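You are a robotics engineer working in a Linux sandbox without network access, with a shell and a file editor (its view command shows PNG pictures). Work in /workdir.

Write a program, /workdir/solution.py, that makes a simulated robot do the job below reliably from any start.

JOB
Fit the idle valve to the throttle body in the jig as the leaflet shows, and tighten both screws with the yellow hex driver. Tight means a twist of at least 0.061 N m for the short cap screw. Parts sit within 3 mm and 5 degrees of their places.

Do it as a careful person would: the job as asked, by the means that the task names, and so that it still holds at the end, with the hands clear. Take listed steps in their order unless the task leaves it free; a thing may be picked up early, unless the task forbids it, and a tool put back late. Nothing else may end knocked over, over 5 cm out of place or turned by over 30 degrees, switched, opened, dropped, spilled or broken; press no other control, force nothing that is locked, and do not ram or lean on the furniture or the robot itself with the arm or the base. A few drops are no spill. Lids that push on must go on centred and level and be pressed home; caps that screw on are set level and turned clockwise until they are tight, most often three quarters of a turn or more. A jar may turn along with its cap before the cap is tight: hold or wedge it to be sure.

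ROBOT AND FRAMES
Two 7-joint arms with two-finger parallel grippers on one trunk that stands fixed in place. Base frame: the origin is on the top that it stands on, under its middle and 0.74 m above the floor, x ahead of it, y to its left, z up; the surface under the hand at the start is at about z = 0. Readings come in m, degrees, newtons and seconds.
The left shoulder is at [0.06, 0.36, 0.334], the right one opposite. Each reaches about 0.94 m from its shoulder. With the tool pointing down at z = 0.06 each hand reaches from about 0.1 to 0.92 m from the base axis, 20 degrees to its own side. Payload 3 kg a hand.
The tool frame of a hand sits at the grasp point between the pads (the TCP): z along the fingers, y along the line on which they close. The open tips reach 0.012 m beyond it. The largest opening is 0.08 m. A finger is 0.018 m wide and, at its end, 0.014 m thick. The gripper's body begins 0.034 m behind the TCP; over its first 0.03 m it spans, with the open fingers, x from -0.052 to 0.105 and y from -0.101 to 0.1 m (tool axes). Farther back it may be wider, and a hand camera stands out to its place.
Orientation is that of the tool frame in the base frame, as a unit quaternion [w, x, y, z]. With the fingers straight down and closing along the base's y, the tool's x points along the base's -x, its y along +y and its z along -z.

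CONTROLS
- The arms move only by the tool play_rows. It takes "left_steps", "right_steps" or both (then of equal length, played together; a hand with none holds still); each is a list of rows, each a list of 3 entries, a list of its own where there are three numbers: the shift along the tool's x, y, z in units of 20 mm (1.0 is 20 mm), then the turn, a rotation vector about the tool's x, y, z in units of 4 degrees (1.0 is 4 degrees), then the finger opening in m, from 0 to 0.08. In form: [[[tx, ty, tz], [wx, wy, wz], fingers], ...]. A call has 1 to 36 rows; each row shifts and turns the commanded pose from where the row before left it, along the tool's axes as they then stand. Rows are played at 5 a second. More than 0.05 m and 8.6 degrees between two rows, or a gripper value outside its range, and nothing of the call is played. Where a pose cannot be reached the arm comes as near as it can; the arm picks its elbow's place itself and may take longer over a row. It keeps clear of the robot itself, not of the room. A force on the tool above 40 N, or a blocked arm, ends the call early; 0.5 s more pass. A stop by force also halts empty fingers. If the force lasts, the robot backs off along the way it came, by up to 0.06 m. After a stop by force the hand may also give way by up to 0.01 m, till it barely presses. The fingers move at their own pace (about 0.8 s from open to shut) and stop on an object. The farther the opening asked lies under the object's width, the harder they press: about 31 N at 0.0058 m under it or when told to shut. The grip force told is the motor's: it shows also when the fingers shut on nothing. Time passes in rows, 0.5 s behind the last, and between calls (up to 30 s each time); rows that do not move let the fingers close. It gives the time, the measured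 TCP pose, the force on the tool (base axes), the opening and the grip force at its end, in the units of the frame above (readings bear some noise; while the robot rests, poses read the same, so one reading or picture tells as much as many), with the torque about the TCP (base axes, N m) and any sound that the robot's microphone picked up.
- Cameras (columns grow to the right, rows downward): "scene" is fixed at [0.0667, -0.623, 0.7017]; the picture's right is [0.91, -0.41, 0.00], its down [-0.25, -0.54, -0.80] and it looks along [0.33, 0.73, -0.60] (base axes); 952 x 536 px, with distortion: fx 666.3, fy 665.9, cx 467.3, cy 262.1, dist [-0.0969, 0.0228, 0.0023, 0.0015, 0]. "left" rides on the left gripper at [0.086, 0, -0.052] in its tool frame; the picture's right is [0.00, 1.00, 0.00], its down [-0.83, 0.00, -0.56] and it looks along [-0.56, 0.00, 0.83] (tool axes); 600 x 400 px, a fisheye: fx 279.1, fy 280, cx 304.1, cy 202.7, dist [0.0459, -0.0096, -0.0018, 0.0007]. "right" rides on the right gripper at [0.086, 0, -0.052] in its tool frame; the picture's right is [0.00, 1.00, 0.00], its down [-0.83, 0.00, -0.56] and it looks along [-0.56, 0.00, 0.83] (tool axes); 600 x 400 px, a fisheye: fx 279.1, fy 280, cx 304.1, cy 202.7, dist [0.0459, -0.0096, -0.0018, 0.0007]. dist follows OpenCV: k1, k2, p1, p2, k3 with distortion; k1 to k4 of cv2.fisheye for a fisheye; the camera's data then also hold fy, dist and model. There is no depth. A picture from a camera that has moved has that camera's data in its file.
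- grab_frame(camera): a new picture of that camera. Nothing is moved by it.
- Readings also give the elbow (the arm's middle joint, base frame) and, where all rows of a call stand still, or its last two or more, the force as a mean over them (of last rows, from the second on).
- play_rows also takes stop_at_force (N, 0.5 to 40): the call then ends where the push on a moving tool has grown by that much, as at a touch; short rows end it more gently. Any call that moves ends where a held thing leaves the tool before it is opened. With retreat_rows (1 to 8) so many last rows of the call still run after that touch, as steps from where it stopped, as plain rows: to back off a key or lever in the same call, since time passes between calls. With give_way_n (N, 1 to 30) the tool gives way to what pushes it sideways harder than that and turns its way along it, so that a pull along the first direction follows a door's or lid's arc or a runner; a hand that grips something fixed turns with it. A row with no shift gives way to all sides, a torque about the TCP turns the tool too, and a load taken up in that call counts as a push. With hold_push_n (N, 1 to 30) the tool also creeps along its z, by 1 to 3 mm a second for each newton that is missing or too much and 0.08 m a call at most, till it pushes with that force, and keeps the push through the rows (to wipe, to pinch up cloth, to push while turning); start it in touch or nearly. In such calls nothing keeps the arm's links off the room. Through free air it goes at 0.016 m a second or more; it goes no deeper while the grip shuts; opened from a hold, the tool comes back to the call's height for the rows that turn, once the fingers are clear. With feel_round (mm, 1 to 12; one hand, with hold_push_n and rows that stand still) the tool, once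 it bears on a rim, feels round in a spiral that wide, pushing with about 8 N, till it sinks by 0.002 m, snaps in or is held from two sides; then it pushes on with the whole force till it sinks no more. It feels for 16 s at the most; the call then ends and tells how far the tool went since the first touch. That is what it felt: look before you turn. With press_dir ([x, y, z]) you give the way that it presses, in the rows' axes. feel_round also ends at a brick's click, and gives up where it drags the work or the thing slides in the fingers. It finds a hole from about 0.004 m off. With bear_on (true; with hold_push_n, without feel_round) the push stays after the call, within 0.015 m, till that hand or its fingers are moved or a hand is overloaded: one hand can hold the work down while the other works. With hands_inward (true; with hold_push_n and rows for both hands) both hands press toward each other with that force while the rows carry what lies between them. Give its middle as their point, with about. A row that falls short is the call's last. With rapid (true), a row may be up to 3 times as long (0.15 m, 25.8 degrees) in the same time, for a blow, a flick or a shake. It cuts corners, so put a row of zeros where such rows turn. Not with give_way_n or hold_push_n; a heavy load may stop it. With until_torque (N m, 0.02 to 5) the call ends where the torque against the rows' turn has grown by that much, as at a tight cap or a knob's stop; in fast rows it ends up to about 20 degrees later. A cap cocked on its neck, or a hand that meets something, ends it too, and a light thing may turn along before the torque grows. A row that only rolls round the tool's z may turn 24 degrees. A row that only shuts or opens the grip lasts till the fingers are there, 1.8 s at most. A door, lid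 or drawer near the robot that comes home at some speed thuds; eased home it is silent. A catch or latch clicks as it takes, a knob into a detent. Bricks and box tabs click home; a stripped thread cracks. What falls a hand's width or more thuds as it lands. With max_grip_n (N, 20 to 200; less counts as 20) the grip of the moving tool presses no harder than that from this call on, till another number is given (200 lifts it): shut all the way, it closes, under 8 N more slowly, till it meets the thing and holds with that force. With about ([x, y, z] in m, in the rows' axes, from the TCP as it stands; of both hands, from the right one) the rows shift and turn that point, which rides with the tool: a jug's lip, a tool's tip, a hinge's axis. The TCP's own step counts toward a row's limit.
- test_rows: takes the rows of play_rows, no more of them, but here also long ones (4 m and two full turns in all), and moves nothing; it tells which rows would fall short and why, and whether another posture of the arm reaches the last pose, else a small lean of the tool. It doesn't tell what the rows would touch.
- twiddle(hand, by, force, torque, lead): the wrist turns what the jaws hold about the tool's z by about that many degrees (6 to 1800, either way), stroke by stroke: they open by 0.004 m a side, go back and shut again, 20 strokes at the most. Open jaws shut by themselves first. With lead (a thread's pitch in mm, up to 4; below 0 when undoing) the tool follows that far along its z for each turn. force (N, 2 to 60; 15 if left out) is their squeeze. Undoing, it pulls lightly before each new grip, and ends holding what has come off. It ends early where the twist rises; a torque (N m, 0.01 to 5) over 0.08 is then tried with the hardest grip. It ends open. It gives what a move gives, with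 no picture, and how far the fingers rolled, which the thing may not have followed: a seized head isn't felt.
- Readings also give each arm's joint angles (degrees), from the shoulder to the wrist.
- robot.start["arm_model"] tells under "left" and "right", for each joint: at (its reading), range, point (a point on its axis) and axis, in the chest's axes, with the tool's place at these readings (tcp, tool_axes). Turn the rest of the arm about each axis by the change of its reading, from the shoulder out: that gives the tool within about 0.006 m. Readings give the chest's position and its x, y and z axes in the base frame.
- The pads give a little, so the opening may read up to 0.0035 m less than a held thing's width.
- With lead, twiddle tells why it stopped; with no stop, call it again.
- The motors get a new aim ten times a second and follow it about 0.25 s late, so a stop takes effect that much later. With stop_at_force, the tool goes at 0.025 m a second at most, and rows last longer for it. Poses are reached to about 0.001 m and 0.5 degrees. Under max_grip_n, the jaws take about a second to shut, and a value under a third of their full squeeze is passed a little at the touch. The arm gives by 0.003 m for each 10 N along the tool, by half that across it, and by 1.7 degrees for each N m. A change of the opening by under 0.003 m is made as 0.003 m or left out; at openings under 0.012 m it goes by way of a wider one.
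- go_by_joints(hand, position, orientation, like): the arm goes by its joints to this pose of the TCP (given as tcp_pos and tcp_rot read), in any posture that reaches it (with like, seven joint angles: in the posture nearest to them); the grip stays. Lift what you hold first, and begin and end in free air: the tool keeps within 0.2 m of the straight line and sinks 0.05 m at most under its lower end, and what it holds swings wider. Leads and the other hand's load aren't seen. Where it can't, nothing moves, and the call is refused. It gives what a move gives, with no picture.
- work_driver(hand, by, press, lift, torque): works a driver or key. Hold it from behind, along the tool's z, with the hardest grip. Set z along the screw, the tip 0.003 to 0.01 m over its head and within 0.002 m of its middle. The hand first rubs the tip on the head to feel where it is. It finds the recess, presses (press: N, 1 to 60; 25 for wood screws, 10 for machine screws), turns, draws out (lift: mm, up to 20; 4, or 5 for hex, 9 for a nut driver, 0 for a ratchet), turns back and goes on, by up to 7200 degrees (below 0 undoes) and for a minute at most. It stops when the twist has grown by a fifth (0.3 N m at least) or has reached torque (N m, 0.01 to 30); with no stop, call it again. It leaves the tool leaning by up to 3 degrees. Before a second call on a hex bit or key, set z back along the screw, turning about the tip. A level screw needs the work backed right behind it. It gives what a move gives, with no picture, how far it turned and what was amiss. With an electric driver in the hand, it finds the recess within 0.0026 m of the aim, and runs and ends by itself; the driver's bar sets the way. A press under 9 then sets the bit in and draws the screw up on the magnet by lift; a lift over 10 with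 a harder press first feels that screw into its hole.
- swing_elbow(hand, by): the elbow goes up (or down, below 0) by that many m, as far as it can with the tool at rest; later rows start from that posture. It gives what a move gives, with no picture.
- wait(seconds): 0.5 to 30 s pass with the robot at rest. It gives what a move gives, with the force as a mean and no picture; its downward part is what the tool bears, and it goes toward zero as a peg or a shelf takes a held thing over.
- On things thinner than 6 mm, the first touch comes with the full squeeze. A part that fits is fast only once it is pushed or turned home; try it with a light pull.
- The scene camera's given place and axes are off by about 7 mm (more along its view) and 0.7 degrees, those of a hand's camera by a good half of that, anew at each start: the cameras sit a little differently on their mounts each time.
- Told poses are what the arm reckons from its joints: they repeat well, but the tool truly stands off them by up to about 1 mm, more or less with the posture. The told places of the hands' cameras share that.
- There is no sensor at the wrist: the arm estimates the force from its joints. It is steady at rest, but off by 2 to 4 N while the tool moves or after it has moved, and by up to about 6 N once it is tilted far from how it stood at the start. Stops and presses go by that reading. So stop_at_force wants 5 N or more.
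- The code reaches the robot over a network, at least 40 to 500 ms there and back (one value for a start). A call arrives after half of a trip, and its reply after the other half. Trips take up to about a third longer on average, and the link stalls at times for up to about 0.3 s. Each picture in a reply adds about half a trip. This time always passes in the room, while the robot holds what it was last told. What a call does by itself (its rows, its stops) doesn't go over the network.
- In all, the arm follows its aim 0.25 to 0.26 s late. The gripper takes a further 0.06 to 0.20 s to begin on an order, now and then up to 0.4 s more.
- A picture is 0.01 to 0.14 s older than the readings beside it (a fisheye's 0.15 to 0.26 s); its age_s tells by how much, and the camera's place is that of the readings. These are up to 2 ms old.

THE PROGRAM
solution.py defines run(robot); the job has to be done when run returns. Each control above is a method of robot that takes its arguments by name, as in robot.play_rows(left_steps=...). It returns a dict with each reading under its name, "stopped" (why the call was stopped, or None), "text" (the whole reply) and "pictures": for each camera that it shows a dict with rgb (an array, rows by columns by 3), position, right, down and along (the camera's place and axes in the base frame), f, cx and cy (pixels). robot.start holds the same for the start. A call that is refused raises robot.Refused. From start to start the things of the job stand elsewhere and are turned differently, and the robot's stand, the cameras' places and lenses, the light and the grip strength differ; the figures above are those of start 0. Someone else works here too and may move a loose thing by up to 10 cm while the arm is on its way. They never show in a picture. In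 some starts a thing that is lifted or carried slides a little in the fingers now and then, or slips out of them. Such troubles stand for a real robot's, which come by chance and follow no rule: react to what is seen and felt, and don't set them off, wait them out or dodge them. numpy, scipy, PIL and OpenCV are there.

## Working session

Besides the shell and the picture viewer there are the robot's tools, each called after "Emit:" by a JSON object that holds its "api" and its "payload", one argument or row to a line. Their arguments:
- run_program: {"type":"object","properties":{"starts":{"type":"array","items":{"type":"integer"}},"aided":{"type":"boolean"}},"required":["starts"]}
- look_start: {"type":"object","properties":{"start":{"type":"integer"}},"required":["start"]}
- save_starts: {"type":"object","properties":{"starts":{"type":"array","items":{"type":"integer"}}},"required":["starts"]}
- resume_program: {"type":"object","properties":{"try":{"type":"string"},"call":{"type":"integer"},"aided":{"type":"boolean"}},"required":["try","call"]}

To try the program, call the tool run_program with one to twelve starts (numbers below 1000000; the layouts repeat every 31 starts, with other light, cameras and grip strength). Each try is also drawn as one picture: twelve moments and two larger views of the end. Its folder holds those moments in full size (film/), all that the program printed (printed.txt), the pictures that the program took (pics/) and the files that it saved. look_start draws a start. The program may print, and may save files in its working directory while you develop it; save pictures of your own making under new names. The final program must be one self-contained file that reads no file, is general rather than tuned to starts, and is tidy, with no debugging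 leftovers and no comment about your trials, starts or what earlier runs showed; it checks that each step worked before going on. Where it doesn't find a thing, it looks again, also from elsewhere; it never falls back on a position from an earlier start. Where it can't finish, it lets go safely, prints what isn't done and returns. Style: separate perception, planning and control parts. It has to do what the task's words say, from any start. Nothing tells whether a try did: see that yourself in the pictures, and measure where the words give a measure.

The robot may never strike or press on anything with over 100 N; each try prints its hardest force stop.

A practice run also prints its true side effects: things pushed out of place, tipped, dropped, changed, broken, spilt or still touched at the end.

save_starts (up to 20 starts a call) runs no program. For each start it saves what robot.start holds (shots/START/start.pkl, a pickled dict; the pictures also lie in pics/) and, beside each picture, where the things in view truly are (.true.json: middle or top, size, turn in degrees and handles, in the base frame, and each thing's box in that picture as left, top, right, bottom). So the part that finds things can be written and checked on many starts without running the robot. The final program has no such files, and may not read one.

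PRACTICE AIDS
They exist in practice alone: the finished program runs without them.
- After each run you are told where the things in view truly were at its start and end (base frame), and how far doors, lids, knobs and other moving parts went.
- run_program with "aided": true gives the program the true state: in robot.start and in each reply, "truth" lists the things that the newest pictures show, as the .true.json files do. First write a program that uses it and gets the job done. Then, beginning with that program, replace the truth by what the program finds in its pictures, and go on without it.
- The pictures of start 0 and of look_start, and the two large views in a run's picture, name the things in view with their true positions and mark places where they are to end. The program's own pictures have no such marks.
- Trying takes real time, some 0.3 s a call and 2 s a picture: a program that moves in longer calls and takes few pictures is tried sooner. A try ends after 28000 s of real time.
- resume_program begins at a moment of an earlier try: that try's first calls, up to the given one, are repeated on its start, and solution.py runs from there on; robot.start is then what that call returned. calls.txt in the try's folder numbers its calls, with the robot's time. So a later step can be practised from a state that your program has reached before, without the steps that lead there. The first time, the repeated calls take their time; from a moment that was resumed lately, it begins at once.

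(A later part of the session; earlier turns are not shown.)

```bash
cd /workdir; mkdir -p w; cat > w/list.py <<'E'
import pickle, json, numpy as np, cv2
ims=[]
for s in range(31):
    d=pickle.load(open(f'shots/{s}/start.pkl','rb'))
    P=d['pictures']
    print('==',s, {c:(p['rgb'].shape[:2],p['model'],round(p['f'])) for c,p in P.items()}, 'scene',np.round(P['scene']['position'],2), [k for k in d if 'head' in k], 'L',d['left_tcp_pos'],'R',d['right_tcp_pos'], 'sh',d['arm_model']['left']['point'][0], d['chest position'])
    T={}
    for c in P:
        for t in json.load(open(f'shots/{s}/pics/000_{c}.true.json'))['things']:
            T[(t['name'],tuple(t['centre']))]=t
    for k,t in sorted(T.items()): print('    ',t['name'],t['centre'],t['size'],t['yaw'],t['tilt'])
E
python3 w/list.py
```

```text
== 0 {'scene': ((536, 952), 'radial', 666), 'right': ((400, 600), 'fisheye', 279), 'left': ((400, 600), 'fisheye', 279)} scene [ 0.07 -0.62  0.7 ] [] L [0.5206, 0.1386, 0.3661] R [0.4933, -0.2256, 0.3823] sh [0.06, 0.36, 0.0] [0.0001, 0.0001, 0.334]
     idle valve leaflet [0.586, 0.03, 0.133] [0.42, 0.193, 0.265] -85.0 0
     retaining plate [0.24, 0.125, 0.016] [0.066, 0.037, 0.004] -90.0 0
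     short cap screw [0.178, -0.141, 0.003] [0.008, 0.008, 0.021] -56.0 84
     short cap screw [0.445, -0.103, 0.003] [0.008, 0.008, 0.021] -16.0 84
     small hex driver [0.35, -0.335, 0.08] [0.031, 0.027, 0.152] -90.0 0
     stepper motor [0.406, 0.032, 0.03] [0.031, 0.031, 0.06] 155.0 0
     valve slide [0.403, -0.025, 0.012] [0.016, 0.016, 0.024] -92.0 0
== 1 {'scene': ((536, 952), 'radial', 365), 'right': ((400, 600), 'fisheye', 279), 'left': ((400, 600), 'fisheye', 279)} scene [-0.1   0.    0.88] ['head pan, tilt'] L [0.6067, 0.2786, 0.3909] R [0.4674, -0.2518, 0.3021] sh [0.06, 0.36, 0.0] [0.0001, 0.0001, 0.3339]
     idle valve leaflet [0.566, -0.028, 0.133] [0.42, 0.193, 0.265] -92.0 0
     retaining plate [0.24, 0.175, 0.016] [0.066, 0.037, 0.004] -90.0 0
     short cap screw [0.321, -0.167, 0.003] [0.008, 0.008, 0.021] 137.0 84
     small hex driver [0.35, -0.285, 0.08] [0.031, 0.027, 0.152] -90.0 0
     stepper motor [0.182, 0.089, 0.03] [0.031, 0.031, 0.06] -132.0 0
     valve slide [0.158, 0.021, 0.012] [0.016, 0.016, 0.024] 80.0 0
== 2 {'scene': ((536, 952), 'radial', 666), 'right': ((400, 600), 'fisheye', 279), 'left': ((400, 600), 'fisheye', 279)} scene [-0.15  0.31  0.76] [] L [0.595, -0.0083, 0.3434] R [0.3387, -0.4199, 0.3387] sh [0.06, 0.36, 0.0] [-0.0001, -0.0001, 0.334]
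     idle valve leaflet [0.553, -0.124, 0.133] [0.42, 0.193, 0.265] -96.0 0
     retaining plate [0.29, -0.025, 0.016] [0.066, 0.037, 0.004] -90.0 0
     short cap screw [0.325, -0.359, 0.003] [0.008, 0.008, 0.021] -93.0 84
     short cap screw [0.385, -0.419, 0.003] [0.008, 0.008, 0.021] 116.0 84
     small hex driver [0.4, -0.485, 0.08] [0.031, 0.027, 0.152] -90.0 0
     stepper motor [0.165, -0.094, 0.03] [0.031, 0.031, 0.06] 148.0 0
     valve slide [0.246, -0.057, 0.012] [0.016, 0.016, 0.024] 110.0 0
== 3 {'scene': ((536, 952), 'radial', 636), 'right': ((400, 600), 'fisheye', 279), 'left': ((400, 600), 'fisheye', 279)} scene [-0.07  0.34  0.79] [] L [0.566, 0.0972, 0.3241] R [0.4513, -0.2954, 0.3505] sh [0.06, 0.36, 0.0] [-0.0001, -0.0001, 0.3339]
     idle valve leaflet [0.558, -0.305, 0.133] [0.42, 0.193, 0.265] -96.0 0
     retaining plate [0.24, 0.025, 0.016] [0.066, 0.037, 0.004] -90.0 0
     short cap screw [0.205, -0.258, 0.003] [0.008, 0.008, 0.021] -68.0 84
     short cap screw [0.363, -0.05, 0.003] [0.008, 0.008, 0.021] 134.0 84
     small hex driver [0.35, -0.435, 0.08] [0.031, 0.027, 0.152] -90.0 0
     stepper motor [0.406, 0.013, 0.03] [0.031, 0.031, 0.06] -17.0 0
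     valve slide [0.317, -0.065, 0.012] [0.016, 0.016, 0.024] 53.0 0
== 4 {'scene': ((536, 952), 'radial', 666), 'right': ((400, 600), 'fisheye', 279), 'left': ((400, 600), 'fisheye', 279)} scene [-0.3   0.3   1.17] [] L [0.6355, -0.0134, 0.325] R [0.4171, -0.5056, 0.3745] sh [0.06, 0.36, 0.0] [0.0, 0.0001, 0.3341]
     idle valve leaflet [0.519, -0.114, 0.133] [0.42, 0.193, 0.265] -88.0 0
     retaining plate [0.24, 0.025, 0.016] [0.066, 0.037, 0.004] -90.0 0
     short cap screw [0.161, -0.213, 0.003] [0.008, 0.008, 0.021] 119.0 84
     short cap screw [0.198, -0.068, 0.003] [0.008, 0.008, 0.021] 153.0 84
     small hex driver [0.35, -0.435, 0.08] [0.031, 0.027, 0.152] -90.0 0
     stepper motor [0.234, -0.129, 0.03] [0.031, 0.031, 0.06] -142.0 0
     valve slide [0.141, -0.079, 0.012] [0.016, 0.016, 0.024] -89.0 0
== 5 {'scene': ((536, 952), 'radial', 613), 'right': ((400, 600), 'fisheye', 279), 'left': ((400, 600), 'fisheye', 279)} scene [-0.06 -0.07  1.03] [] L [0.4821, 0.0543, 0.376] R [0.5226, -0.3516, 0.3314] sh [0.06, 0.36, 0.0] [0.0001, 0.0001, 0.334]
     idle valve leaflet [0.487, -0.127, 0.133] [0.42, 0.193, 0.265] -99.0 0
     retaining plate [0.175, 0.122, 0.016] [0.066, 0.037, 0.004] -121.0 0
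     short cap screw [0.14, -0.174, 0.003] [0.008, 0.008, 0.021] -57.0 84
     short cap screw [0.25, -0.246, 0.003] [0.008, 0.008, 0.021] -20.0 84
     small hex driver [0.3, -0.335, 0.08] [0.031, 0.027, 0.152] -90.0 0
     stepper motor [0.234, 0.062, 0.013] [0.031, 0.031, 0.06] 125.0 99
     valve slide [0.277, -0.011, 0.024] [0.016, 0.016, 0.024] 70.0 0
== 6 {'scene': ((536, 952), 'radial', 666), 'right': ((400, 600), 'fisheye', 279), 'left': ((400, 600), 'fisheye', 279)} scene [-0.22  0.22  0.71] [] L [0.6571, -0.0024, 0.3183] R [0.3926, -0.4582, 0.3079] sh [0.06, 0.36, 0.0] [-0.0001, -0.0, 0.334]
     idle valve leaflet [0.511, -0.155, 0.133] [0.42, 0.193, 0.265] -80.0 0
     retaining plate [0.24, -0.025, 0.016] [0.066, 0.037, 0.004] -90.0 0
     short cap screw [0.193, -0.255, 0.003] [0.008, 0.008, 0.021] 39.0 84
     short cap screw [0.358, -0.392, 0.003] [0.008, 0.008, 0.021] -2.0 84
     small hex driver [0.35, -0.485, 0.08] [0.031, 0.027, 0.152] -90.0 0
     stepper motor [0.354, 0.168, 0.03] [0.031, 0.031, 0.06] -80.0 0
     valve slide [0.297, -0.008, 0.012] [0.016, 0.016, 0.024] 121.0 0
== 7 {'scene': ((536, 952), 'radial', 540), 'right': ((400, 600), 'fisheye', 279), 'left': ((400, 600), 'fisheye', 279)} scene [-0.01 -0.16  1.04] [] L [0.5012, 0.3401, 0.288] R [0.6145, -0.1511, 0.3693] sh [0.06, 0.36, 0.0] [-0.0, 0.0, 0.3339]
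     idle valve leaflet [0.501, -0.01, 0.133] [0.42, 0.193, 0.265] -89.0 0
     retaining plate [0.246, 0.274, 0.016] [0.066, 0.037, 0.004] -88.0 0
     short cap screw [0.118, 0.018, 0.003] [0.008, 0.008, 0.021] -103.0 84
     short cap screw [0.287, -0.235, 0.003] [0.008, 0.008, 0.021] -83.0 84
     small hex driver [0.35, -0.185, 0.08] [0.031, 0.027, 0.152] -90.0 0
     stepper motor [0.245, -0.005, 0.03] [0.031, 0.031, 0.06] 42.0 0
     valve slide [0.242, 0.209, 0.012] [0.016, 0.016, 0.024] -92.0 0
== 8 {'scene': ((536, 952), 'radial', 666), 'right': ((400, 600), 'fisheye', 279), 'left': ((400, 600), 'fisheye', 279)} scene [-0.01 -0.74  0.64] [] L [0.5133, 0.2291, 0.3178] R [0.5617, -0.2538, 0.3892] sh [0.06, 0.36, 0.0] [-0.0001, -0.0, 0.3341]
     idle valve leaflet [0.661, -0.025, 0.133] [0.42, 0.193, 0.265] -89.0 0
     retaining plate [0.29, 0.225, 0.016] [0.066, 0.037, 0.004] -90.0 0
     short cap screw [0.311, -0.219, 0.005] [0.008, 0.008, 0.021] 48.0 73
     short cap screw [0.322, -0.139, 0.003] [0.008, 0.008, 0.021] -177.0 84
     small hex driver [0.4, -0.235, 0.08] [0.031, 0.027, 0.152] -90.0 0
     valve slide [0.435, 0.154, 0.012] [0.016, 0.016, 0.024] -145.0 0
== 9 {'scene': ((536, 952), 'radial', 666), 'right': ((400, 600), 'fisheye', 279), 'left': ((400, 600), 'fisheye', 279)} scene [-0.07  0.16  1.32] [] L [0.5846, -0.0498, 0.2865] R [0.3612, -0.4678, 0.3687] sh [0.06, 0.36, 0.0] [-0.0001, 0.0001, 0.334]
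     idle valve leaflet [0.539, -0.264, 0.133] [0.42, 0.193, 0.265] -99.0 0
     retaining plate [0.19, 0.075, 0.016] [0.066, 0.037, 0.004] -90.0 0
     short cap screw [0.159, -0.181, 0.003] [0.008, 0.008, 0.021] 88.0 84
     short cap screw [0.228, -0.29, 0.003] [0.008, 0.008, 0.021] -26.0 84
     small hex driver [0.3, -0.385, 0.08] [0.031, 0.027, 0.152] -90.0 0
     stepper motor [0.37, -0.108, 0.03] [0.031, 0.031, 0.06] 38.0 0
     valve slide [0.139, -0.066, 0.012] [0.016, 0.016, 0.024] -135.0 0
== 10 {'scene': ((536, 952), 'radial', 583), 'right': ((400, 600), 'fisheye', 279), 'left': ((400, 600), 'fisheye', 279)} scene [-0.07  0.13  0.88] [] L [0.4838, -0.0354, 0.3885] R [0.4021, -0.5056, 0.2831] sh [0.06, 0.36, 0.0] [-0.0001, -0.0, 0.3341]
     idle valve leaflet [0.625, -0.285, 0.133] [0.42, 0.193, 0.265] -84.0 0
     retaining plate [0.292, -0.03, 0.016] [0.066, 0.037, 0.004] -84.0 0
     short cap screw [0.323, -0.33, 0.003] [0.008, 0.008, 0.021] -95.0 84
     short cap screw [0.372, -0.394, 0.003] [0.008, 0.008, 0.021] 59.0 84
     small hex driver [0.4, -0.485, 0.08] [0.031, 0.027, 0.152] -90.0 0
     stepper motor [0.312, 0.083, 0.03] [0.031, 0.031, 0.06] -28.0 0
     valve slide [0.266, -0.182, 0.012] [0.016, 0.016, 0.024] -178.0 0
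== 11 {'scene': ((536, 952), 'radial', 514), 'right': ((400, 600), 'fisheye', 279), 'left': ((400, 600), 'fisheye', 279)} scene [-0.14 -0.24  0.92] [] L [0.5532, 0.3752, 0.3651] R [0.5826, -0.1678, 0.2937] sh [0.06, 0.36, 0.0] [-0.0, 0.0001, 0.3339]
     idle valve leaflet [0.562, -0.071, 0.133] [0.42, 0.193, 0.265] -97.0 0
     retaining plate [0.29, 0.225, 0.016] [0.066, 0.037, 0.004] -90.0 0
     short cap screw [0.164, -0.19, 0.003] [0.008, 0.008, 0.021] 139.0 84
     short cap screw [0.184, 0.041, 0.003] [0.008, 0.008, 0.021] 166.0 84
     small hex driver [0.4, -0.235, 0.08] [0.031, 0.027, 0.152] -90.0 0
     stepper motor [0.327, -0.114, 0.013] [0.031, 0.031, 0.06] 5.0 99
     valve slide [0.256, 0.166, 0.012] [0.016, 0.016, 0.024] -160.0 0
== 12 {'scene': ((536, 952), 'radial', 666), 'right': ((400, 600), 'fisheye', 279), 'left': ((400, 600), 'fisheye', 279)} scene [-0.2   0.19  0.67] [] L [0.5287, -0.0957, 0.339] R [0.3763, -0.5737, 0.2934] sh [0.06, 0.36, 0.0] [-0.0001, -0.0002, 0.3341]
     idle valve leaflet [0.598, -0.146, 0.133] [0.42, 0.193, 0.265] -73.0 0
     retaining plate [0.29, -0.025, 0.016] [0.066, 0.037, 0.004] -90.0 0
     short cap screw [0.245, -0.259, 0.003] [0.008, 0.008, 0.021] 136.0 84
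     short cap screw [0.33, -0.528, 0.003] [0.008, 0.008, 0.021] -164.0 84
     small hex driver [0.4, -0.485, 0.08] [0.031, 0.027, 0.152] -90.0 0
     stepper motor [0.389, -0.325, 0.03] [0.031, 0.031, 0.06] 11.0 0
     valve slide [0.191, -0.138, 0.012] [0.016, 0.016, 0.024] 8.0 0
== 13 {'scene': ((536, 952), 'radial', 666), 'right': ((400, 600), 'fisheye', 279), 'left': ((400, 600), 'fisheye', 279)} scene [ 0.11 -0.63  0.79] [] L [0.4669, 0.2918, 0.3597] R [0.6061, -0.2705, 0.3701] sh [0.06, 0.36, 0.0] [-0.0001, 0.0001, 0.3339]
     idle valve leaflet [0.577, -0.096, 0.133] [0.42, 0.193, 0.265] -85.0 0
     retaining plate [0.24, 0.175, 0.016] [0.066, 0.037, 0.004] -90.0 0
     short cap screw [0.177, 0.068, 0.003] [0.008, 0.008, 0.021] -45.0 84
     short cap screw [0.337, -0.171, 0.003] [0.008, 0.008, 0.021] -21.0 84
     small hex driver [0.35, -0.285, 0.08] [0.031, 0.027, 0.152] -90.0 0
     stepper motor [0.397, 0.128, 0.03] [0.031, 0.031, 0.06] 75.0 0
     valve slide [0.389, -0.046, 0.012] [0.016, 0.016, 0.024] 93.0 0
== 14 {'scene': ((536, 952), 'radial', 580), 'right': ((400, 600), 'fisheye', 279), 'left': ((400, 600), 'fisheye', 279)} scene [-0.   -0.14  1.01] [] L [0.6183, 0.2663, 0.3064] R [0.6216, -0.2097, 0.2859] sh [0.06, 0.36, 0.0] [-0.0002, -0.0001, 0.3339]
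     idle valve leaflet [0.603, -0.022, 0.133] [0.42, 0.193, 0.265] -93.0 0
     retaining plate [0.29, 0.225, 0.016] [0.066, 0.037, 0.004] -90.0 0
     short cap screw [0.289, -0.245, 0.003] [0.008, 0.008, 0.021] -80.0 84
     short cap screw [0.354, -0.153, 0.003] [0.008, 0.008, 0.021] -73.0 84
     small hex driver [0.4, -0.235, 0.08] [0.031, 0.027, 0.152] -90.0 0
     stepper motor [0.436, 0.093, 0.03] [0.031, 0.031, 0.06] 83.0 0
     valve slide [0.204, 0.179, 0.012] [0.016, 0.016, 0.024] -97.0 0
== 15 {'scene': ((536, 952), 'radial', 666), 'right': ((400, 600), 'fisheye', 279), 'left': ((400, 600), 'fisheye', 279)} scene [0.22 0.53 0.63] [] L [0.5797, -0.044, 0.3096] R [0.4686, -0.5166, 0.3932] sh [0.06, 0.36, 0.0] [-0.0001, 0.0, 0.3339]
     idle valve leaflet [0.641, -0.109, 0.133] [0.42, 0.193, 0.265] -94.0 0
     retaining plate [0.29, 0.075, 0.016] [0.066, 0.037, 0.004] -90.0 0
     short cap screw [0.28, -0.122, 0.003] [0.008, 0.008, 0.021] -136.0 84
     short cap screw [0.388, -0.309, 0.003] [0.008, 0.008, 0.021] 161.0 84
     small hex driver [0.4, -0.385, 0.08] [0.031, 0.027, 0.152] -90.0 0
     stepper motor [0.285, -0.2, 0.03] [0.031, 0.031, 0.06] -28.0 0
     valve slide [0.238, -0.077, 0.012] [0.016, 0.016, 0.024] -144.0 0
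== 16 {'scene': ((536, 952), 'radial', 666), 'right': ((400, 600), 'fisheye', 279), 'left': ((400, 600), 'fisheye', 279)} scene [-0.13 -0.1   1.36] [] L [0.6537, 0.1912, 0.2833] R [0.5596, -0.3973, 0.3302] sh [0.06, 0.36, 0.0] [-0.0001, -0.0, 0.334]
     idle valve leaflet [0.608, -0.119, 0.133] [0.42, 0.193, 0.265] -88.0 0
     retaining plate [0.29, 0.025, 0.016] [0.066, 0.037, 0.004] -90.0 0
     short cap screw [0.229, -0.067, 0.003] [0.008, 0.008, 0.021] 61.0 84
     short cap screw [0.397, -0.302, 0.003] [0.008, 0.008, 0.021] 69.0 84
     small hex driver [0.4, -0.435, 0.08] [0.031, 0.027, 0.152] -90.0 0
     stepper motor [0.383, 0.178, 0.03] [0.031, 0.031, 0.06] 66.0 0
     valve slide [0.249, 0.115, 0.012] [0.016, 0.016, 0.024] -99.0 0
== 17 {'scene': ((536, 952), 'radial', 565), 'right': ((400, 600), 'fisheye', 279), 'left': ((400, 600), 'fisheye', 279)} scene [-0.23 -0.27  0.97] [] L [0.478, 0.2161, 0.3721] R [0.6015, -0.2784, 0.363] sh [0.06, 0.36, 0.0] [-0.0, 0.0001, 0.3339]
     idle valve leaflet [0.567, 0.062, 0.133] [0.42, 0.193, 0.265] -102.0 0
     retaining plate [0.24, 0.175, 0.016] [0.066, 0.037, 0.004] -90.0 0
     short cap screw [0.358, -0.163, 0.003] [0.008, 0.008, 0.021] 101.0 84
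     short cap screw [0.386, -0.056, 0.003] [0.008, 0.008, 0.021] 110.0 84
     small hex driver [0.35, -0.285, 0.08] [0.031, 0.027, 0.152] -90.0 0
     stepper motor [0.112, -0.09, 0.03] [0.031, 0.031, 0.06] 46.0 0
     valve slide [0.233, 0.246, 0.012] [0.016, 0.016, 0.024] 86.0 0
== 18 {'scene': ((536, 952), 'radial', 666), 'right': ((400, 600), 'fisheye', 279), 'left': ((400, 600), 'fisheye', 279)} scene [0.02 0.88 0.41] [] L [0.5808, 0.3435, 0.3121] R [0.4788, -0.0804, 0.368] sh [0.06, 0.36, 0.0] [0.0, 0.0, 0.3341]
     idle valve leaflet [0.616, 0.049, 0.133] [0.42, 0.193, 0.265] -92.0 0
     retaining plate [0.291, 0.222, 0.016] [0.066, 0.037, 0.004] -90.0 0
     short cap screw [0.202, -0.109, 0.003] [0.008, 0.008, 0.021] -157.0 84
     short cap screw [0.485, 0.083, 0.003] [0.008, 0.008, 0.021] -102.0 84
     small hex driver [0.4, -0.235, 0.08] [0.031, 0.027, 0.152] -90.0 0
     stepper motor [0.285, 0.047, 0.03] [0.031, 0.031, 0.06] 52.0 0
     valve slide [0.229, 0.13, 0.012] [0.016, 0.016, 0.024] -56.0 0
== 19 {'scene': ((536, 952), 'radial', 525), 'right': ((400, 600), 'fisheye', 279), 'left': ((400, 600), 'fisheye', 279)} scene [ 0.17 -0.71  0.7 ] [] L [0.5032, 0.4038, 0.2908] R [0.5687, -0.0989, 0.3077] sh [0.06, 0.36, 0.0] [0.0001, -0.0001, 0.3339]
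     idle valve leaflet [0.601, -0.093, 0.133] [0.42, 0.193, 0.265] -84.0 0
     retaining plate [0.29, 0.225, 0.016] [0.066, 0.037, 0.004] -90.0 0
     short cap screw [0.349, 0.107, 0.014] [0.008, 0.008, 0.021] -166.0 90
     short cap screw [0.366, -0.359, 0.003] [0.008, 0.008, 0.021] -177.0 84
     small hex driver [0.4, -0.235, 0.08] [0.031, 0.027, 0.152] -90.0 0
     stepper motor [0.29, 0.315, 0.03] [0.031, 0.031, 0.06] 59.0 0
     valve slide [0.413, 0.15, 0.012] [0.016, 0.016, 0.024] 55.0 0
== 20 {'scene': ((536, 952), 'radial', 663), 'right': ((400, 600), 'fisheye', 279), 'left': ((400, 600), 'fisheye', 279)} scene [ 0.13 -0.72  0.77] [] L [0.5923, 0.2676, 0.3728] R [0.5192, -0.1979, 0.3233] sh [0.06, 0.36, 0.0] [-0.0001, 0.0001, 0.334]
     idle valve leaflet [0.612, -0.197, 0.133] [0.42, 0.193, 0.265] -89.0 0
     retaining plate [0.287, 0.121, 0.016] [0.066, 0.037, 0.004] -98.0 0
     short cap screw [0.306, -0.179, 0.003] [0.008, 0.008, 0.021] 93.0 84
     short cap screw [0.441, -0.107, 0.003] [0.008, 0.008, 0.021] -71.0 84
     small hex driver [0.4, -0.335, 0.08] [0.031, 0.027, 0.152] -90.0 0
     stepper motor [0.243, -0.114, 0.03] [0.031, 0.031, 0.06] -81.0 0
     valve slide [0.429, 0.261, 0.012] [0.016, 0.016, 0.024] -35.0 0
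== 21 {'scene': ((536, 952), 'radial', 665), 'right': ((400, 600), 'fisheye', 279), 'left': ((400, 600), 'fisheye', 279)} scene [0.05 0.05 1.01] [] L [0.5323, 0.1825, 0.3479] R [0.504, -0.2733, 0.3505] sh [0.06, 0.36, 0.0] [0.0001, 0.0, 0.3339]
     idle valve leaflet [0.54, 0.15, 0.133] [0.42, 0.193, 0.265] -90.0 0
     retaining plate [0.29, 0.225, 0.016] [0.066, 0.037, 0.004] -90.0 0
     short cap screw [0.258, -0.26, 0.003] [0.008, 0.008, 0.021] -58.0 84
     short cap screw [0.308, -0.296, 0.003] [0.008, 0.008, 0.021] -157.0 84
     small hex driver [0.4, -0.235, 0.08] [0.031, 0.027, 0.152] -90.0 0
     stepper motor [0.237, 0.047, 0.03] [0.031, 0.031, 0.06] 36.0 0
     valve slide [0.342, 0.091, 0.024] [0.016, 0.016, 0.024] -73.0 0
== 22 {'scene': ((536, 952), 'radial', 666), 'right': ((400, 600), 'fisheye', 279), 'left': ((400, 600), 'fisheye', 279)} scene [0.2 0.7 0.6] [] L [0.4609, 0.2491, 0.3904] R [0.5004, -0.2341, 0.3507] sh [0.06, 0.36, 0.0] [0.0001, -0.0001, 0.3339]
     idle valve leaflet [0.641, -0.173, 0.133] [0.42, 0.193, 0.265] -101.0 0
     retaining plate [0.29, 0.125, 0.016] [0.066, 0.037, 0.004] -90.0 0
     short cap screw [0.268, -0.169, 0.003] [0.008, 0.008, 0.021] 59.0 84
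     short cap screw [0.412, 0.043, 0.003] [0.008, 0.008, 0.021] 70.0 84
     small hex driver [0.4, -0.335, 0.08] [0.031, 0.027, 0.152] -90.0 0
     stepper motor [0.239, 0.003, 0.03] [0.031, 0.031, 0.06] 129.0 0
     valve slide [0.464, 0.081, 0.012] [0.016, 0.016, 0.024] 45.0 0
== 23 {'scene': ((536, 952), 'radial', 666), 'right': ((400, 600), 'fisheye', 279), 'left': ((400, 600), 'fisheye', 279)} scene [ 0.   -0.71  0.76] [] L [0.5008, 0.1899, 0.3833] R [0.4811, -0.3098, 0.3351] sh [0.06, 0.36, 0.0] [-0.0001, 0.0, 0.3339]
     idle valve leaflet [0.553, -0.233, 0.133] [0.42, 0.193, 0.265] -86.0 0
     retaining plate [0.29, 0.025, 0.016] [0.066, 0.037, 0.004] -90.0 0
     short cap screw [0.26, -0.16, 0.003] [0.008, 0.008, 0.021] -86.0 84
     short cap screw [0.263, -0.059, 0.003] [0.008, 0.008, 0.021] 79.0 84
     small hex driver [0.4, -0.435, 0.08] [0.031, 0.027, 0.152] -90.0 0
     stepper motor [0.461, 0.142, 0.03] [0.031, 0.031, 0.06] 156.0 0
     valve slide [0.287, 0.087, 0.012] [0.016, 0.016, 0.024] -49.0 0
== 24 {'scene': ((536, 952), 'radial', 384), 'right': ((400, 600), 'fisheye', 279), 'left': ((400, 600), 'fisheye', 279)} scene [-0.1  -0.04  0.89] ['head pan, tilt'] L [0.6329, 0.2316, 0.2956] R [0.5241, -0.3759, 0.3793] sh [0.06, 0.36, 0.0] [0.0002, -0.0, 0.334]
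     idle valve leaflet [0.509, -0.049, 0.133] [0.42, 0.193, 0.265] -88.0 0
     retaining plate [0.245, 0.074, 0.016] [0.066, 0.037, 0.004] -91.0 0
     short cap screw [0.353, -0.076, 0.015] [0.008, 0.008, 0.021] -180.0 84
     small hex driver [0.35, -0.385, 0.08] [0.031, 0.027, 0.152] -90.0 0
     stepper motor [0.161, -0.121, 0.03] [0.031, 0.031, 0.06] -131.0 0
     valve slide [0.387, 0.21, 0.012] [0.016, 0.016, 0.024] -88.0 0
== 25 {'scene': ((536, 952), 'radial', 613), 'right': ((400, 600), 'fisheye', 279), 'left': ((400, 600), 'fisheye', 279)} scene [0.06 0.65 0.73] [] L [0.5378, 0.2628, 0.3882] R [0.5398, -0.1653, 0.3806] sh [0.06, 0.36, 0.0] [-0.0, 0.0001, 0.3338]
     idle valve leaflet [0.583, 0.033, 0.133] [0.42, 0.193, 0.265] -87.0 0
     retaining plate [0.288, 0.119, 0.016] [0.066, 0.037, 0.004] -97.0 0
     short cap screw [0.429, 0.031, 0.003] [0.008, 0.008, 0.021] -136.0 84
     short cap screw [0.432, -0.011, 0.003] [0.008, 0.008, 0.021] 10.0 84
     small hex driver [0.4, -0.335, 0.08] [0.031, 0.027, 0.152] -90.0 0
     stepper motor [0.373, 0.27, 0.03] [0.031, 0.031, 0.06] -47.0 0
     valve slide [0.353, -0.135, 0.024] [0.016, 0.016, 0.024] -21.0 0
== 26 {'scene': ((536, 952), 'radial', 666), 'right': ((400, 600), 'fisheye', 279), 'left': ((400, 600), 'fisheye', 279)} scene [0.17 0.81 0.69] [] L [0.5266, 0.2869, 0.3691] R [0.655, -0.2173, 0.2853] sh [0.06, 0.36, 0.0] [-0.0002, -0.0, 0.334]
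     idle valve leaflet [0.651, -0.081, 0.133] [0.42, 0.193, 0.265] -94.0 0
     retaining plate [0.29, 0.125, 0.016] [0.066, 0.037, 0.004] -90.0 0
     short cap screw [0.388, -0.006, 0.015] [0.008, 0.008, 0.021] -57.0 84
     short cap screw [0.451, -0.027, 0.003] [0.008, 0.008, 0.021] 88.0 84
     small hex driver [0.4, -0.335, 0.08] [0.031, 0.027, 0.152] -90.0 0
     stepper motor [0.106, 0.038, 0.03] [0.031, 0.031, 0.06] 95.0 0
     valve slide [0.291, 0.034, 0.008] [0.016, 0.016, 0.024] 49.0 90
== 27 {'scene': ((536, 952), 'radial', 566), 'right': ((400, 600), 'fisheye', 279), 'left': ((400, 600), 'fisheye', 279)} scene [ 0.08 -0.14  1.07] [] L [0.682, 0.1166, 0.3793] R [0.4927, -0.3663, 0.3095] sh [0.06, 0.36, 0.0] [0.0, -0.0, 0.3339]
     idle valve leaflet [0.65, -0.107, 0.133] [0.42, 0.193, 0.265] -97.0 0
     retaining plate [0.29, 0.125, 0.016] [0.066, 0.037, 0.004] -90.0 0
     short cap screw [0.204, -0.016, 0.003] [0.008, 0.008, 0.021] 59.0 84
     short cap screw [0.404, -0.254, 0.003] [0.008, 0.008, 0.021] 74.0 84
     small hex driver [0.4, -0.335, 0.08] [0.031, 0.027, 0.152] -90.0 0
     stepper motor [0.404, -0.178, 0.03] [0.031, 0.031, 0.06] -130.0 0
     valve slide [0.272, 0.068, 0.012] [0.016, 0.016, 0.024] 54.0 0
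== 28 {'scene': ((536, 952), 'radial', 666), 'right': ((400, 600), 'fisheye', 279), 'left': ((400, 600), 'fisheye', 279)} scene [0.04 0.6  0.73] [] L [0.5309, 0.2122, 0.3233] R [0.6415, -0.1812, 0.2933] sh [0.06, 0.36, 0.0] [0.0001, 0.0001, 0.334]
     idle valve leaflet [0.549, -0.046, 0.133] [0.42, 0.193, 0.265] -91.0 0
     retaining plate [0.29, 0.075, 0.016] [0.066, 0.037, 0.004] -90.0 0
     short cap screw [0.268, 0.003, 0.003] [0.008, 0.008, 0.021] 57.0 84
     short cap screw [0.383, -0.017, 0.003] [0.008, 0.008, 0.021] -172.0 84
     small hex driver [0.4, -0.385, 0.08] [0.031, 0.027, 0.152] -90.0 0
     stepper motor [0.432, 0.252, 0.03] [0.031, 0.031, 0.06] 38.0 0
     valve slide [0.338, -0.062, 0.024] [0.016, 0.016, 0.024] 84.0 0
== 29 {'scene': ((536, 952), 'radial', 666), 'right': ((400, 600), 'fisheye', 279), 'left': ((400, 600), 'fisheye', 279)} scene [-0.02 -0.62  0.78] [] L [0.5227, 0.0957, 0.315] R [0.3989, -0.3581, 0.3909] sh [0.06, 0.36, 0.0] [0.0001, -0.0, 0.3341]
     idle valve leaflet [0.638, -0.26, 0.133] [0.42, 0.193, 0.265] -97.0 0
     retaining plate [0.29, -0.025, 0.016] [0.066, 0.037, 0.004] -90.0 0
     short cap screw [0.275, -0.146, 0.003] [0.008, 0.008, 0.021] 161.0 84
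     short cap screw [0.398, -0.113, 0.003] [0.008, 0.008, 0.021] 109.0 84
     small hex driver [0.4, -0.485, 0.08] [0.031, 0.027, 0.152] -90.0 0
     stepper motor [0.444, -0.175, 0.03] [0.031, 0.031, 0.06] 92.0 0
     valve slide [0.376, 0.092, 0.012] [0.016, 0.016, 0.024] -117.0 0
== 30 {'scene': ((536, 952), 'radial', 553), 'right': ((400, 600), 'fisheye', 279), 'left': ((400, 600), 'fisheye', 279)} scene [0.07 0.23 0.87] [] L [0.5461, -0.0075, 0.3373] R [0.4608, -0.4886, 0.3002] sh [0.06, 0.36, 0.0] [-0.0, -0.0001, 0.334]
     idle valve leaflet [0.567, -0.192, 0.133] [0.42, 0.193, 0.265] -92.0 0
     retaining plate [0.29, 0.025, 0.016] [0.066, 0.037, 0.004] -90.0 0
     short cap screw [0.238, -0.261, 0.003] [0.008, 0.008, 0.021] -164.0 84
     short cap screw [0.255, -0.184, 0.003] [0.008, 0.008, 0.021] -120.0 84
     small hex driver [0.4, -0.435, 0.08] [0.031, 0.027, 0.152] -90.0 0
     stepper motor [0.441, -0.332, 0.013] [0.031, 0.031, 0.06] -39.0 99
     valve slide [0.223, -0.028, 0.012] [0.016, 0.016, 0.024] -151.0 0
```

```bash
cd /workdir; cat > w/mont.py <<'E'
import pickle, json, numpy as np, cv2
for g in range(4):
    ims=[]
    for s in range(g*8,min(31,g*8+8)):
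        d=pickle.load(open(f'shots/{s}/start.pkl','rb'))
        im=d['pictures']['scene']['rgb'][:,:,::-1].copy()
        cv2.putText(im,str(s),(10,40),0,1.4,(0,0,255),3)
        ims.append(im)
    while len(ims)<8: ims.append(np.zeros_like(ims[0]))
    M=np.vstack([np.hstack(ims[i:i+2]) for i in range(0,8,2)])
    cv2.imwrite(f'w/m{g}.jpg',M,[1,90])
E
python3 w/mont.py
```

```text
(no output)
```

View /workdir/w/m0.jpg

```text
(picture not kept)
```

```bash
cd /workdir; cat > w/base.py <<'E'
import numpy as np, cv2, pickle, json, time
from scipy.spatial.transform import Rotation as Rot
np.set_printoptions(precision=4, suppress=True, linewidth=160)
def q2R(q): return Rot.from_quat([q[1],q[2],q[3],q[0]]).as_matrix()
def R2q(R):
    x,y,z,w=Rot.from_matrix(R).as_quat(); return [w,x,y,z]
def rv(v): return Rot.from_rotvec(v).as_matrix()
def Rz(d): return rv([0,0,np.radians(d)])
def Ry(d): return rv([0,np.radians(d),0])
def Rx(d): return rv([np.radians(d),0,0])
DOWN=np.diag([-1.,1,-1])
class Arm:
    def __init__(s,robot,side,hub):
        s.r=robot; s.side=side; s.hub=hub; s.open=hub['last'][side+'_finger_gap']; s.open=min(s.open,0.08); s.n=0
    def get(s,k): return s.hub['last'][s.side+'_'+k]
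    @property
    def p(s): return np.array(s.get('tcp_pos'))
    @property
    def R(s): return q2R(s.get('tcp_rot'))
    def rows(s,way,step=0.045,ang=8.0,start=None):
        p,R=start or (s.p,s.R); out=[]
        for w in way:
            p1,R1=np.array(w[0],float),(w[1] if w[1] is not None else R); g=w[2] if len(w)>2 and w[2] is not None else s.open
            d=p1-p; a=Rot.from_matrix(R.T@R1).as_rotvec()
            n=max(1,int(np.ceil(np.linalg.norm(d)/step)),int(np.ceil(np.degrees(np.linalg.norm(a))/ang)))
            for i in range(n):
                out.append([(R.T@d/n/0.02).tolist(),(np.degrees(a)/n/4).tolist(),float(g)])
                R=R@rv(a/n)
            p=p1; s.open=g
        return out
    def play(s,rows,**k):
        for i in range(0,len(rows),36):
            r=s.r.play_rows(**{s.side+'_steps':rows[i:i+36]},**k); s.hub['last']=r
            if r['stopped']: print('STOP',r['stopped']); break
        return r
    def go(s,p,R=None,g=None,step=0.045,ang=8.0,**k):
        return s.play(s.rows([(p,R,g)],step,ang),**k)
    def grip(s,g,**k):
        s.open=g; return s.play([[[0,0,0],[0,0,0],g]],**k)
    def call(s,name,**k):
        r=getattr(s.r,name)(**k); s.hub['last']=r; return r
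    def snap(s,name,cam=None):
        r=s.r.grab_frame(camera=cam or s.side)
        pic=dict(r['pictures'][cam or s.side]); pic['tcp']=s.p; pic['R']=s.R; pic['truth']=r.get('truth'); pic['gap']=s.get('finger_gap')
        pickle.dump(pic,open(name+'.pkl','wb'))
        return pic
    def show(s,tag=''):
        print(tag,s.side,'t',s.hub['last']['t'],'p',s.p,'rv',np.degrees(Rot.from_matrix(s.R@DOWN.T).as_rotvec()).round(2),'F',s.get('contact_force'),'T',s.get('wrist_torque'),'gap',s.get('finger_gap'),s.get('grip_force'),'J',s.get('joint angles'))
CAM=np.array([0.086,0,-0.052]); LOOK=np.array([-0.5627,0,0.8266])
def view_pose(target,dist,R): return np.array(target)-R@(CAM+LOOK*dist)
def setup(robot):
    hub={'last':robot.start}
    return Arm(robot,'left',hub),Arm(robot,'right',hub)
E
cat > w/e1.py <<'E'
def run(robot):
    L,Rr=setup(robot)
    print(robot.start.get('truth'))
    r=Rr.go([0.35,-0.42,0.38],DOWN); print(r['text']); print(list(r.keys()), list(r['pictures'].keys()))
    L.go([0.33,0.14,0.38],DOWN)
    Rl=Rz(5)@Ry(-22)@DOWN
    k=0
    for y,z,x in [(0.15,0.19,0.60),(0.03,0.19,0.61),(-0.09,0.19,0.62),(-0.09,0.08,0.55),(0.03,0.08,0.54),(0.15,0.08,0.53)]:
        p=view_pose([x,y,z],0.19,Rl)
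        L.go(p,Rl); L.show('leaf'); L.snap(f'leaf{k}'); k+=1
    L.go([0.33,0.1,0.28],DOWN)
    R=Ry(34)@DOWN
    for i,(t,d) in enumerate([([0.30,-0.02,0],0.32),([0.30,-0.03,0.08],0.15),([0.28,0.12,0.0],0.17)]):
        L.go(view_pose(t,d,R),R); L.show('top'); L.snap(f'top{i}')
    r=robot.grab_frame(camera='scene'); print(r['text'], list(r.keys()))
E
cat w/base.py w/e1.py > solution.py
```

```text
(no output)
```

Emit:
{"api": "run_program", "payload": {
  "starts": [0],
  "aided": true
}}

```text
start 0: the program ran to its end; ended at 23 s after 22 calls; force stops 0; side effects: none; picture: runs/004_start0/film.png
truly, at the start (base frame, m): valve slide middle [0.403, -0.025, 0.012], turned -92.0 degrees; stepper motor middle [0.406, 0.032, 0.03], turned 155.0 degrees; retaining plate middle [0.24, 0.125, 0.016], turned -90.0 degrees; short cap screw middle [0.445, -0.103, 0.003], turned -16.0 degrees; short cap screw middle [0.178, -0.141, 0.003], turned -56.0 degrees; idle valve leaflet middle [0.586, 0.03, 0.133], turned -85.0 degrees; small hex driver middle [0.35, -0.335, 0.08], turned -90.0 degrees
truly, at the end (base frame, m): valve slide middle [0.403, -0.025, 0.012], turned -92.0 degrees; stepper motor middle [0.406, 0.032, 0.03], turned 155.0 degrees; retaining plate middle [0.24, 0.125, 0.016], turned -90.0 degrees; short cap screw middle [0.445, -0.103, 0.003], turned -16.0 degrees; short cap screw middle [0.178, -0.141, 0.003], turned -56.0 degrees; idle valve leaflet middle [0.586, 0.03, 0.133], turned -85.0 degrees; small hex driver middle [0.35, -0.335, 0.08], turned -90.0 degrees
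s: [0.349, -0.42, 0.3799]
right_tcp_rot: [0.001, 0.0, 1.0, 0.001]
right_contact_force: [1.8, 1.0, -0.6]
right_wrist_torque: [-0.15, 0.14, 0.02]
right_finger_gap: 0.0799
right_grip_force: 0.0
right_joint angles: [-1.9, -49.7, -7.9, 153.6, -6.1, 75.8, -5.6]
right_elbow: [-0.1282, -0.3649, 0.6009]
right joints allow a turn about the tool's z of: [190.0, -260.0]
chest position: [-0.0, 0.0001, 0.334]
chest axes: [[1.0, -0.0002, 0.0], [0.0002, 1.0, 0.0], [0.0, 0.0, 1.0]]
['stopped', 'text', 't', 'left_tcp_pos', 'left_tcp_rot', 'left_contact_force', 'left_wrist_torque', 'left_finger_gap', 'left_grip_force', 'left_joint angles', 'left_elbow', 'right_tcp_pos', 'right_tcp_rot', 'right_contact_force', 'right_wrist_torque', 'right_finger_gap', 'right_grip_force', 'right_joint angles', 'right_elbow', "right joints allow a turn about the tool's z of", 'chest position', 'chest axes', 'truth', 'pictures'] []
leaf left t 5.7 p [0.5409 0.1444 0.2795] rv [  0.92 -21.44   5.07] F [-1.6, -2.7, 1.4] T [0.21, -0.03, 0.05] gap 0.0799 0.1 J [9.5, -6.6, 15.7, 140.3, -18.8, 28.7, 45.7]
leaf left t 8.0 p [0.5523 0.0256 0.2794] rv [  1.04 -22.27   4.96] F [-1.8, -1.9, -0.9] T [0.34, -0.14, -0.03] gap 0.0799 0.1 J [14.3, 5.4, 22.2, 125.3, -29.1, 36.0, 62.8]
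leaf left t 9.5 p [ 0.56   -0.0959  0.2799] rv [  1.27 -22.27   4.96] F [-1.4, -1.5, 0.4] T [0.26, -0.01, -0.1] gap 0.0799 0.1 J [23.9, 20.5, 23.8, 104.6, -35.4, 47.5, 72.7]
leaf left t 11.8 p [ 0.4924 -0.0952  0.1688] rv [  0.69 -21.8    4.61] F [-1.4, -2.8, 1.3] T [0.39, 0.03, 0.02] gap 0.0799 0.0 J [28.9, 23.3, 20.2, 117.0, -45.9, 35.4, 88.2]
leaf left t 13.4 p [0.481  0.0245 0.17  ] rv [  0.58 -22.16   5.08] F [-1.3, -0.7, 0.6] T [0.11, -0.12, -0.05] gap 0.0799 0.0 J [21.4, 9.9, 16.8, 136.8, -47.3, 23.9, 84.8]
leaf left t 15.1 p [0.4714 0.145  0.1699] rv [  1.15 -21.91   4.73] F [-1.5, -1.2, 0.5] T [0.14, -0.12, 0.03] gap 0.0799 0.1 J [13.6, -0.5, 10.8, 151.8, -48.9, 14.1, 75.4]
top left t 18.9 p [ 0.3418 -0.0199  0.2285] rv [ 0.12 34.08  0.35] F [-1.5, 1.0, -0.5] T [-0.07, 0.03, 0.11] gap 0.0799 0.0 J [37.5, 8.9, 7.3, 122.6, 22.9, 75.3, 34.1]
top left t 20.4 p [ 0.3415 -0.0299  0.1392] rv [ 0.35 34.08 -0.23] F [-3.0, 1.7, -1.7] T [-0.18, -0.01, 0.0] gap 0.0799 0.1 J [38.2, 19.2, 8.3, 123.2, 23.4, 64.7, 31.2]
top left t 22.1 p [0.3214 0.1204 0.0778] rv [-0.7  33.72  0.23] F [-1.5, 0.4, -1.9] T [0.15, -0.03, -0.11] gap 0.0799 0.0 J [30.9, 13.4, 4.0, 144.8, 23.2, 52.4, 15.9]
taken ['stopped', 'text', 'taken', 'truth', 'pictures']
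```

```bash
cd /workdir; ls -R runs/004_start0 | head -60; cat runs/004_start0/calls.txt | cut -c1-150 | head; head -c 2500 runs/004_start0/printed.txt; cat > w/tools.py <<'E'
import pickle, numpy as np, cv2
def load(p): return pickle.load(open(p,'rb'))
def rect(pic,f=500,size=(900,700),rot=True):
    K=np.array([[pic['f'],0,pic['cx']],[0,pic['fy'],pic['cy']],[0,0,1]])
    P=np.array([[f,0,size[0]/2],[0,f,size[1]/2],[0,0,1]])
    m1,m2=cv2.fisheye.initUndistortRectifyMap(K,np.array(pic['dist']),np.eye(3),P,size,cv2.CV_32FC1)
    im=cv2.remap(pic['rgb'][:,:,::-1],m1,m2,cv2.INTER_CUBIC)
    return im[::-1,::-1].copy() if rot else im
E
cd w; python3 -c "
from tools import *
ims=[rect(load(f'../runs/004_start0/leaf{k}.pkl'),f=600,size=(640,600)) for k in [0,1,2,5,4,3]]
cv2.imwrite('a.jpg',np.vstack([np.hstack(ims[:3]),np.hstack(ims[3:])]),[1,92])
"
```

```text
runs/004_start0:
calls.txt
film
film.png
leaf0.pkl
leaf1.pkl
leaf2.pkl
leaf3.pkl
leaf4.pkl
leaf5.pkl
pics
printed.txt
solution.py
top0.pkl
top1.pkl
top2.pkl

runs/004_start0/film:
00_0s.png
01_6s.png
02_6s.png
03_12s.png
04_12s.png
05_17s.png
06_17s.png
07_22s.png
08_22s.png
09_23s.png
10_23s.png
11_23s.png

runs/004_start0/pics:
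000_left.json
000_left.png
000_right.json
000_right.png
000_scene.json
000_scene.png
005_left.json
005_left.png
007_left.json
007_left.png
009_left.json
009_left.png
012_left.json
012_left.png
014_left.json
014_left.png
016_left.json
016_left.png
020_left.json
020_left.png
022_left.json
022_left.png
024_left.json
024_left.png
026_scene.json
026_scene.png
1 2.0 s play_rows
2 3.8 s play_rows
3 5.7 s play_rows
4 5.9 s grab_frame
5 8.0 s play_rows
6 8.2 s grab_frame
7 9.5 s play_rows
8 9.7 s grab_frame
9 11.8 s play_rows
10 12.0 s grab_frame
[{'name': 'valve slide', 'centre': [0.403, -0.025, 0.012], 'size': [0.016, 0.016, 0.024], 'yaw': -92.0, 'tilt': 0, 'foot_top_z': [0.0, 0.024]}, {'name': 'stepper motor', 'centre': [0.406, 0.032, 0.03], 'size': [0.031, 0.031, 0.06], 'yaw': 155.0, 'tilt': 0, 'foot_top_z': [0.0, 0.06]}, {'name': 'retaining plate', 'centre': [0.24, 0.125, 0.016], 'size': [0.066, 0.037, 0.004], 'yaw': -90.0, 'tilt': 0, 'foot_top_z': [0.014, 0.018]}, {'name': 'short cap screw', 'centre': [0.445, -0.103, 0.003], 'size': [0.008, 0.008, 0.021], 'yaw': -16.0, 'tilt': 84, 'foot_top_z': [-0.003, 0.01]}, {'name': 'short cap screw', 'centre': [0.178, -0.141, 0.003], 'size': [0.008, 0.008, 0.021], 'yaw': -56.0, 'tilt': 84, 'foot_top_z': [-0.003, 0.01]}, {'name': 'idle valve leaflet', 'centre': [0.586, 0.03, 0.133], 'size': [0.42, 0.193, 0.265], 'yaw': -85.0, 'tilt': 0, 'foot_top_z': [0.0, 0.265]}, {'name': 'small hex driver', 'centre': [0.35, -0.335, 0.08], 'size': [0.031, 0.027, 0.152], 'yaw': -90.0, 'tilt': 0, 'foot_top_z': [0.004, 0.156]}]
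t: 2.0
left_tcp_pos: [0.5205, 0.1384, 0.366]
left_tcp_rot: [0.0, 0.0, 1.0, 0.0]
left_contact_force: [-1.5, -0.4, 0.0]
left_wrist_torque: [0.1, -0.19, 0.07]
left_finger_gap: 0.0799
left_grip_force: 0.1
left_joint angles: [20.4, -7.7, 5.0, 122.3, 0.7, 65.4, 25.1]
left_elbow: [0.094, 0.3402, 0.6581]
right_tcp_pos: [0.349, -0.42, 0.3799]
right_tcp_rot: [0.001, 0.0, 1.0, 0.001]
right_contact_force: [1.8, 1.0, -0.6]
right_wrist_torque: [-0.15, 0.14, 0.02]
right_finger_gap: 0.0799
right_grip_force: 0.0
right_joint angles: [-1.9, -49.7, -7.9, 153.6, -6.1, 75.8, -5.6]
right_elbow: [-0.1282, -0.3649, 0.6009]
right joints allow a turn about the tool's z of: [190.0, -260.0]
chest position: [-0.0, 0.0001, 0.334]
chest axes: [[1.0, -0.0002, 0.0], [0.0002, 1.0, 0.0], [0.0, 0.0, 1.0]]
['stopped', 'text', 't', 'left_tcp_pos', 'left_tcp_rot', 'left_contact_force', 'left_wrist_torque', 'left_finger_gap', 'left_grip_force', 'left_joint angles', 'left_elbow', 'right_tcp_pos', 'right_tcp_rot', 'right_contact_force', 'right_wrist_torque', 'right_finger_gap', 'right_grip_force', 'right_joint angles', 'right_elbow', "right joints allow a turn about the tool's z of", 'chest position', 'chest axes', 'truth', 'pictures'] []
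leaf left t 5.7 p [0.5409 0.1444 0.2795] rv [  0.92 -21.44   5.07] F [-1.6, -2.7, 1.4] T [0.21, -0.03, 0.05] gap 0.0799 0.1 J [9.5, -6.6, 15.7, 140.3, -18.8, 28.7, 45.7]
leaf left t 8.0 p [0.5523 0.0256 0.2794] rv [  1.04 -22.27   4.96] F [-1.8, -1.9, -0.9]
```

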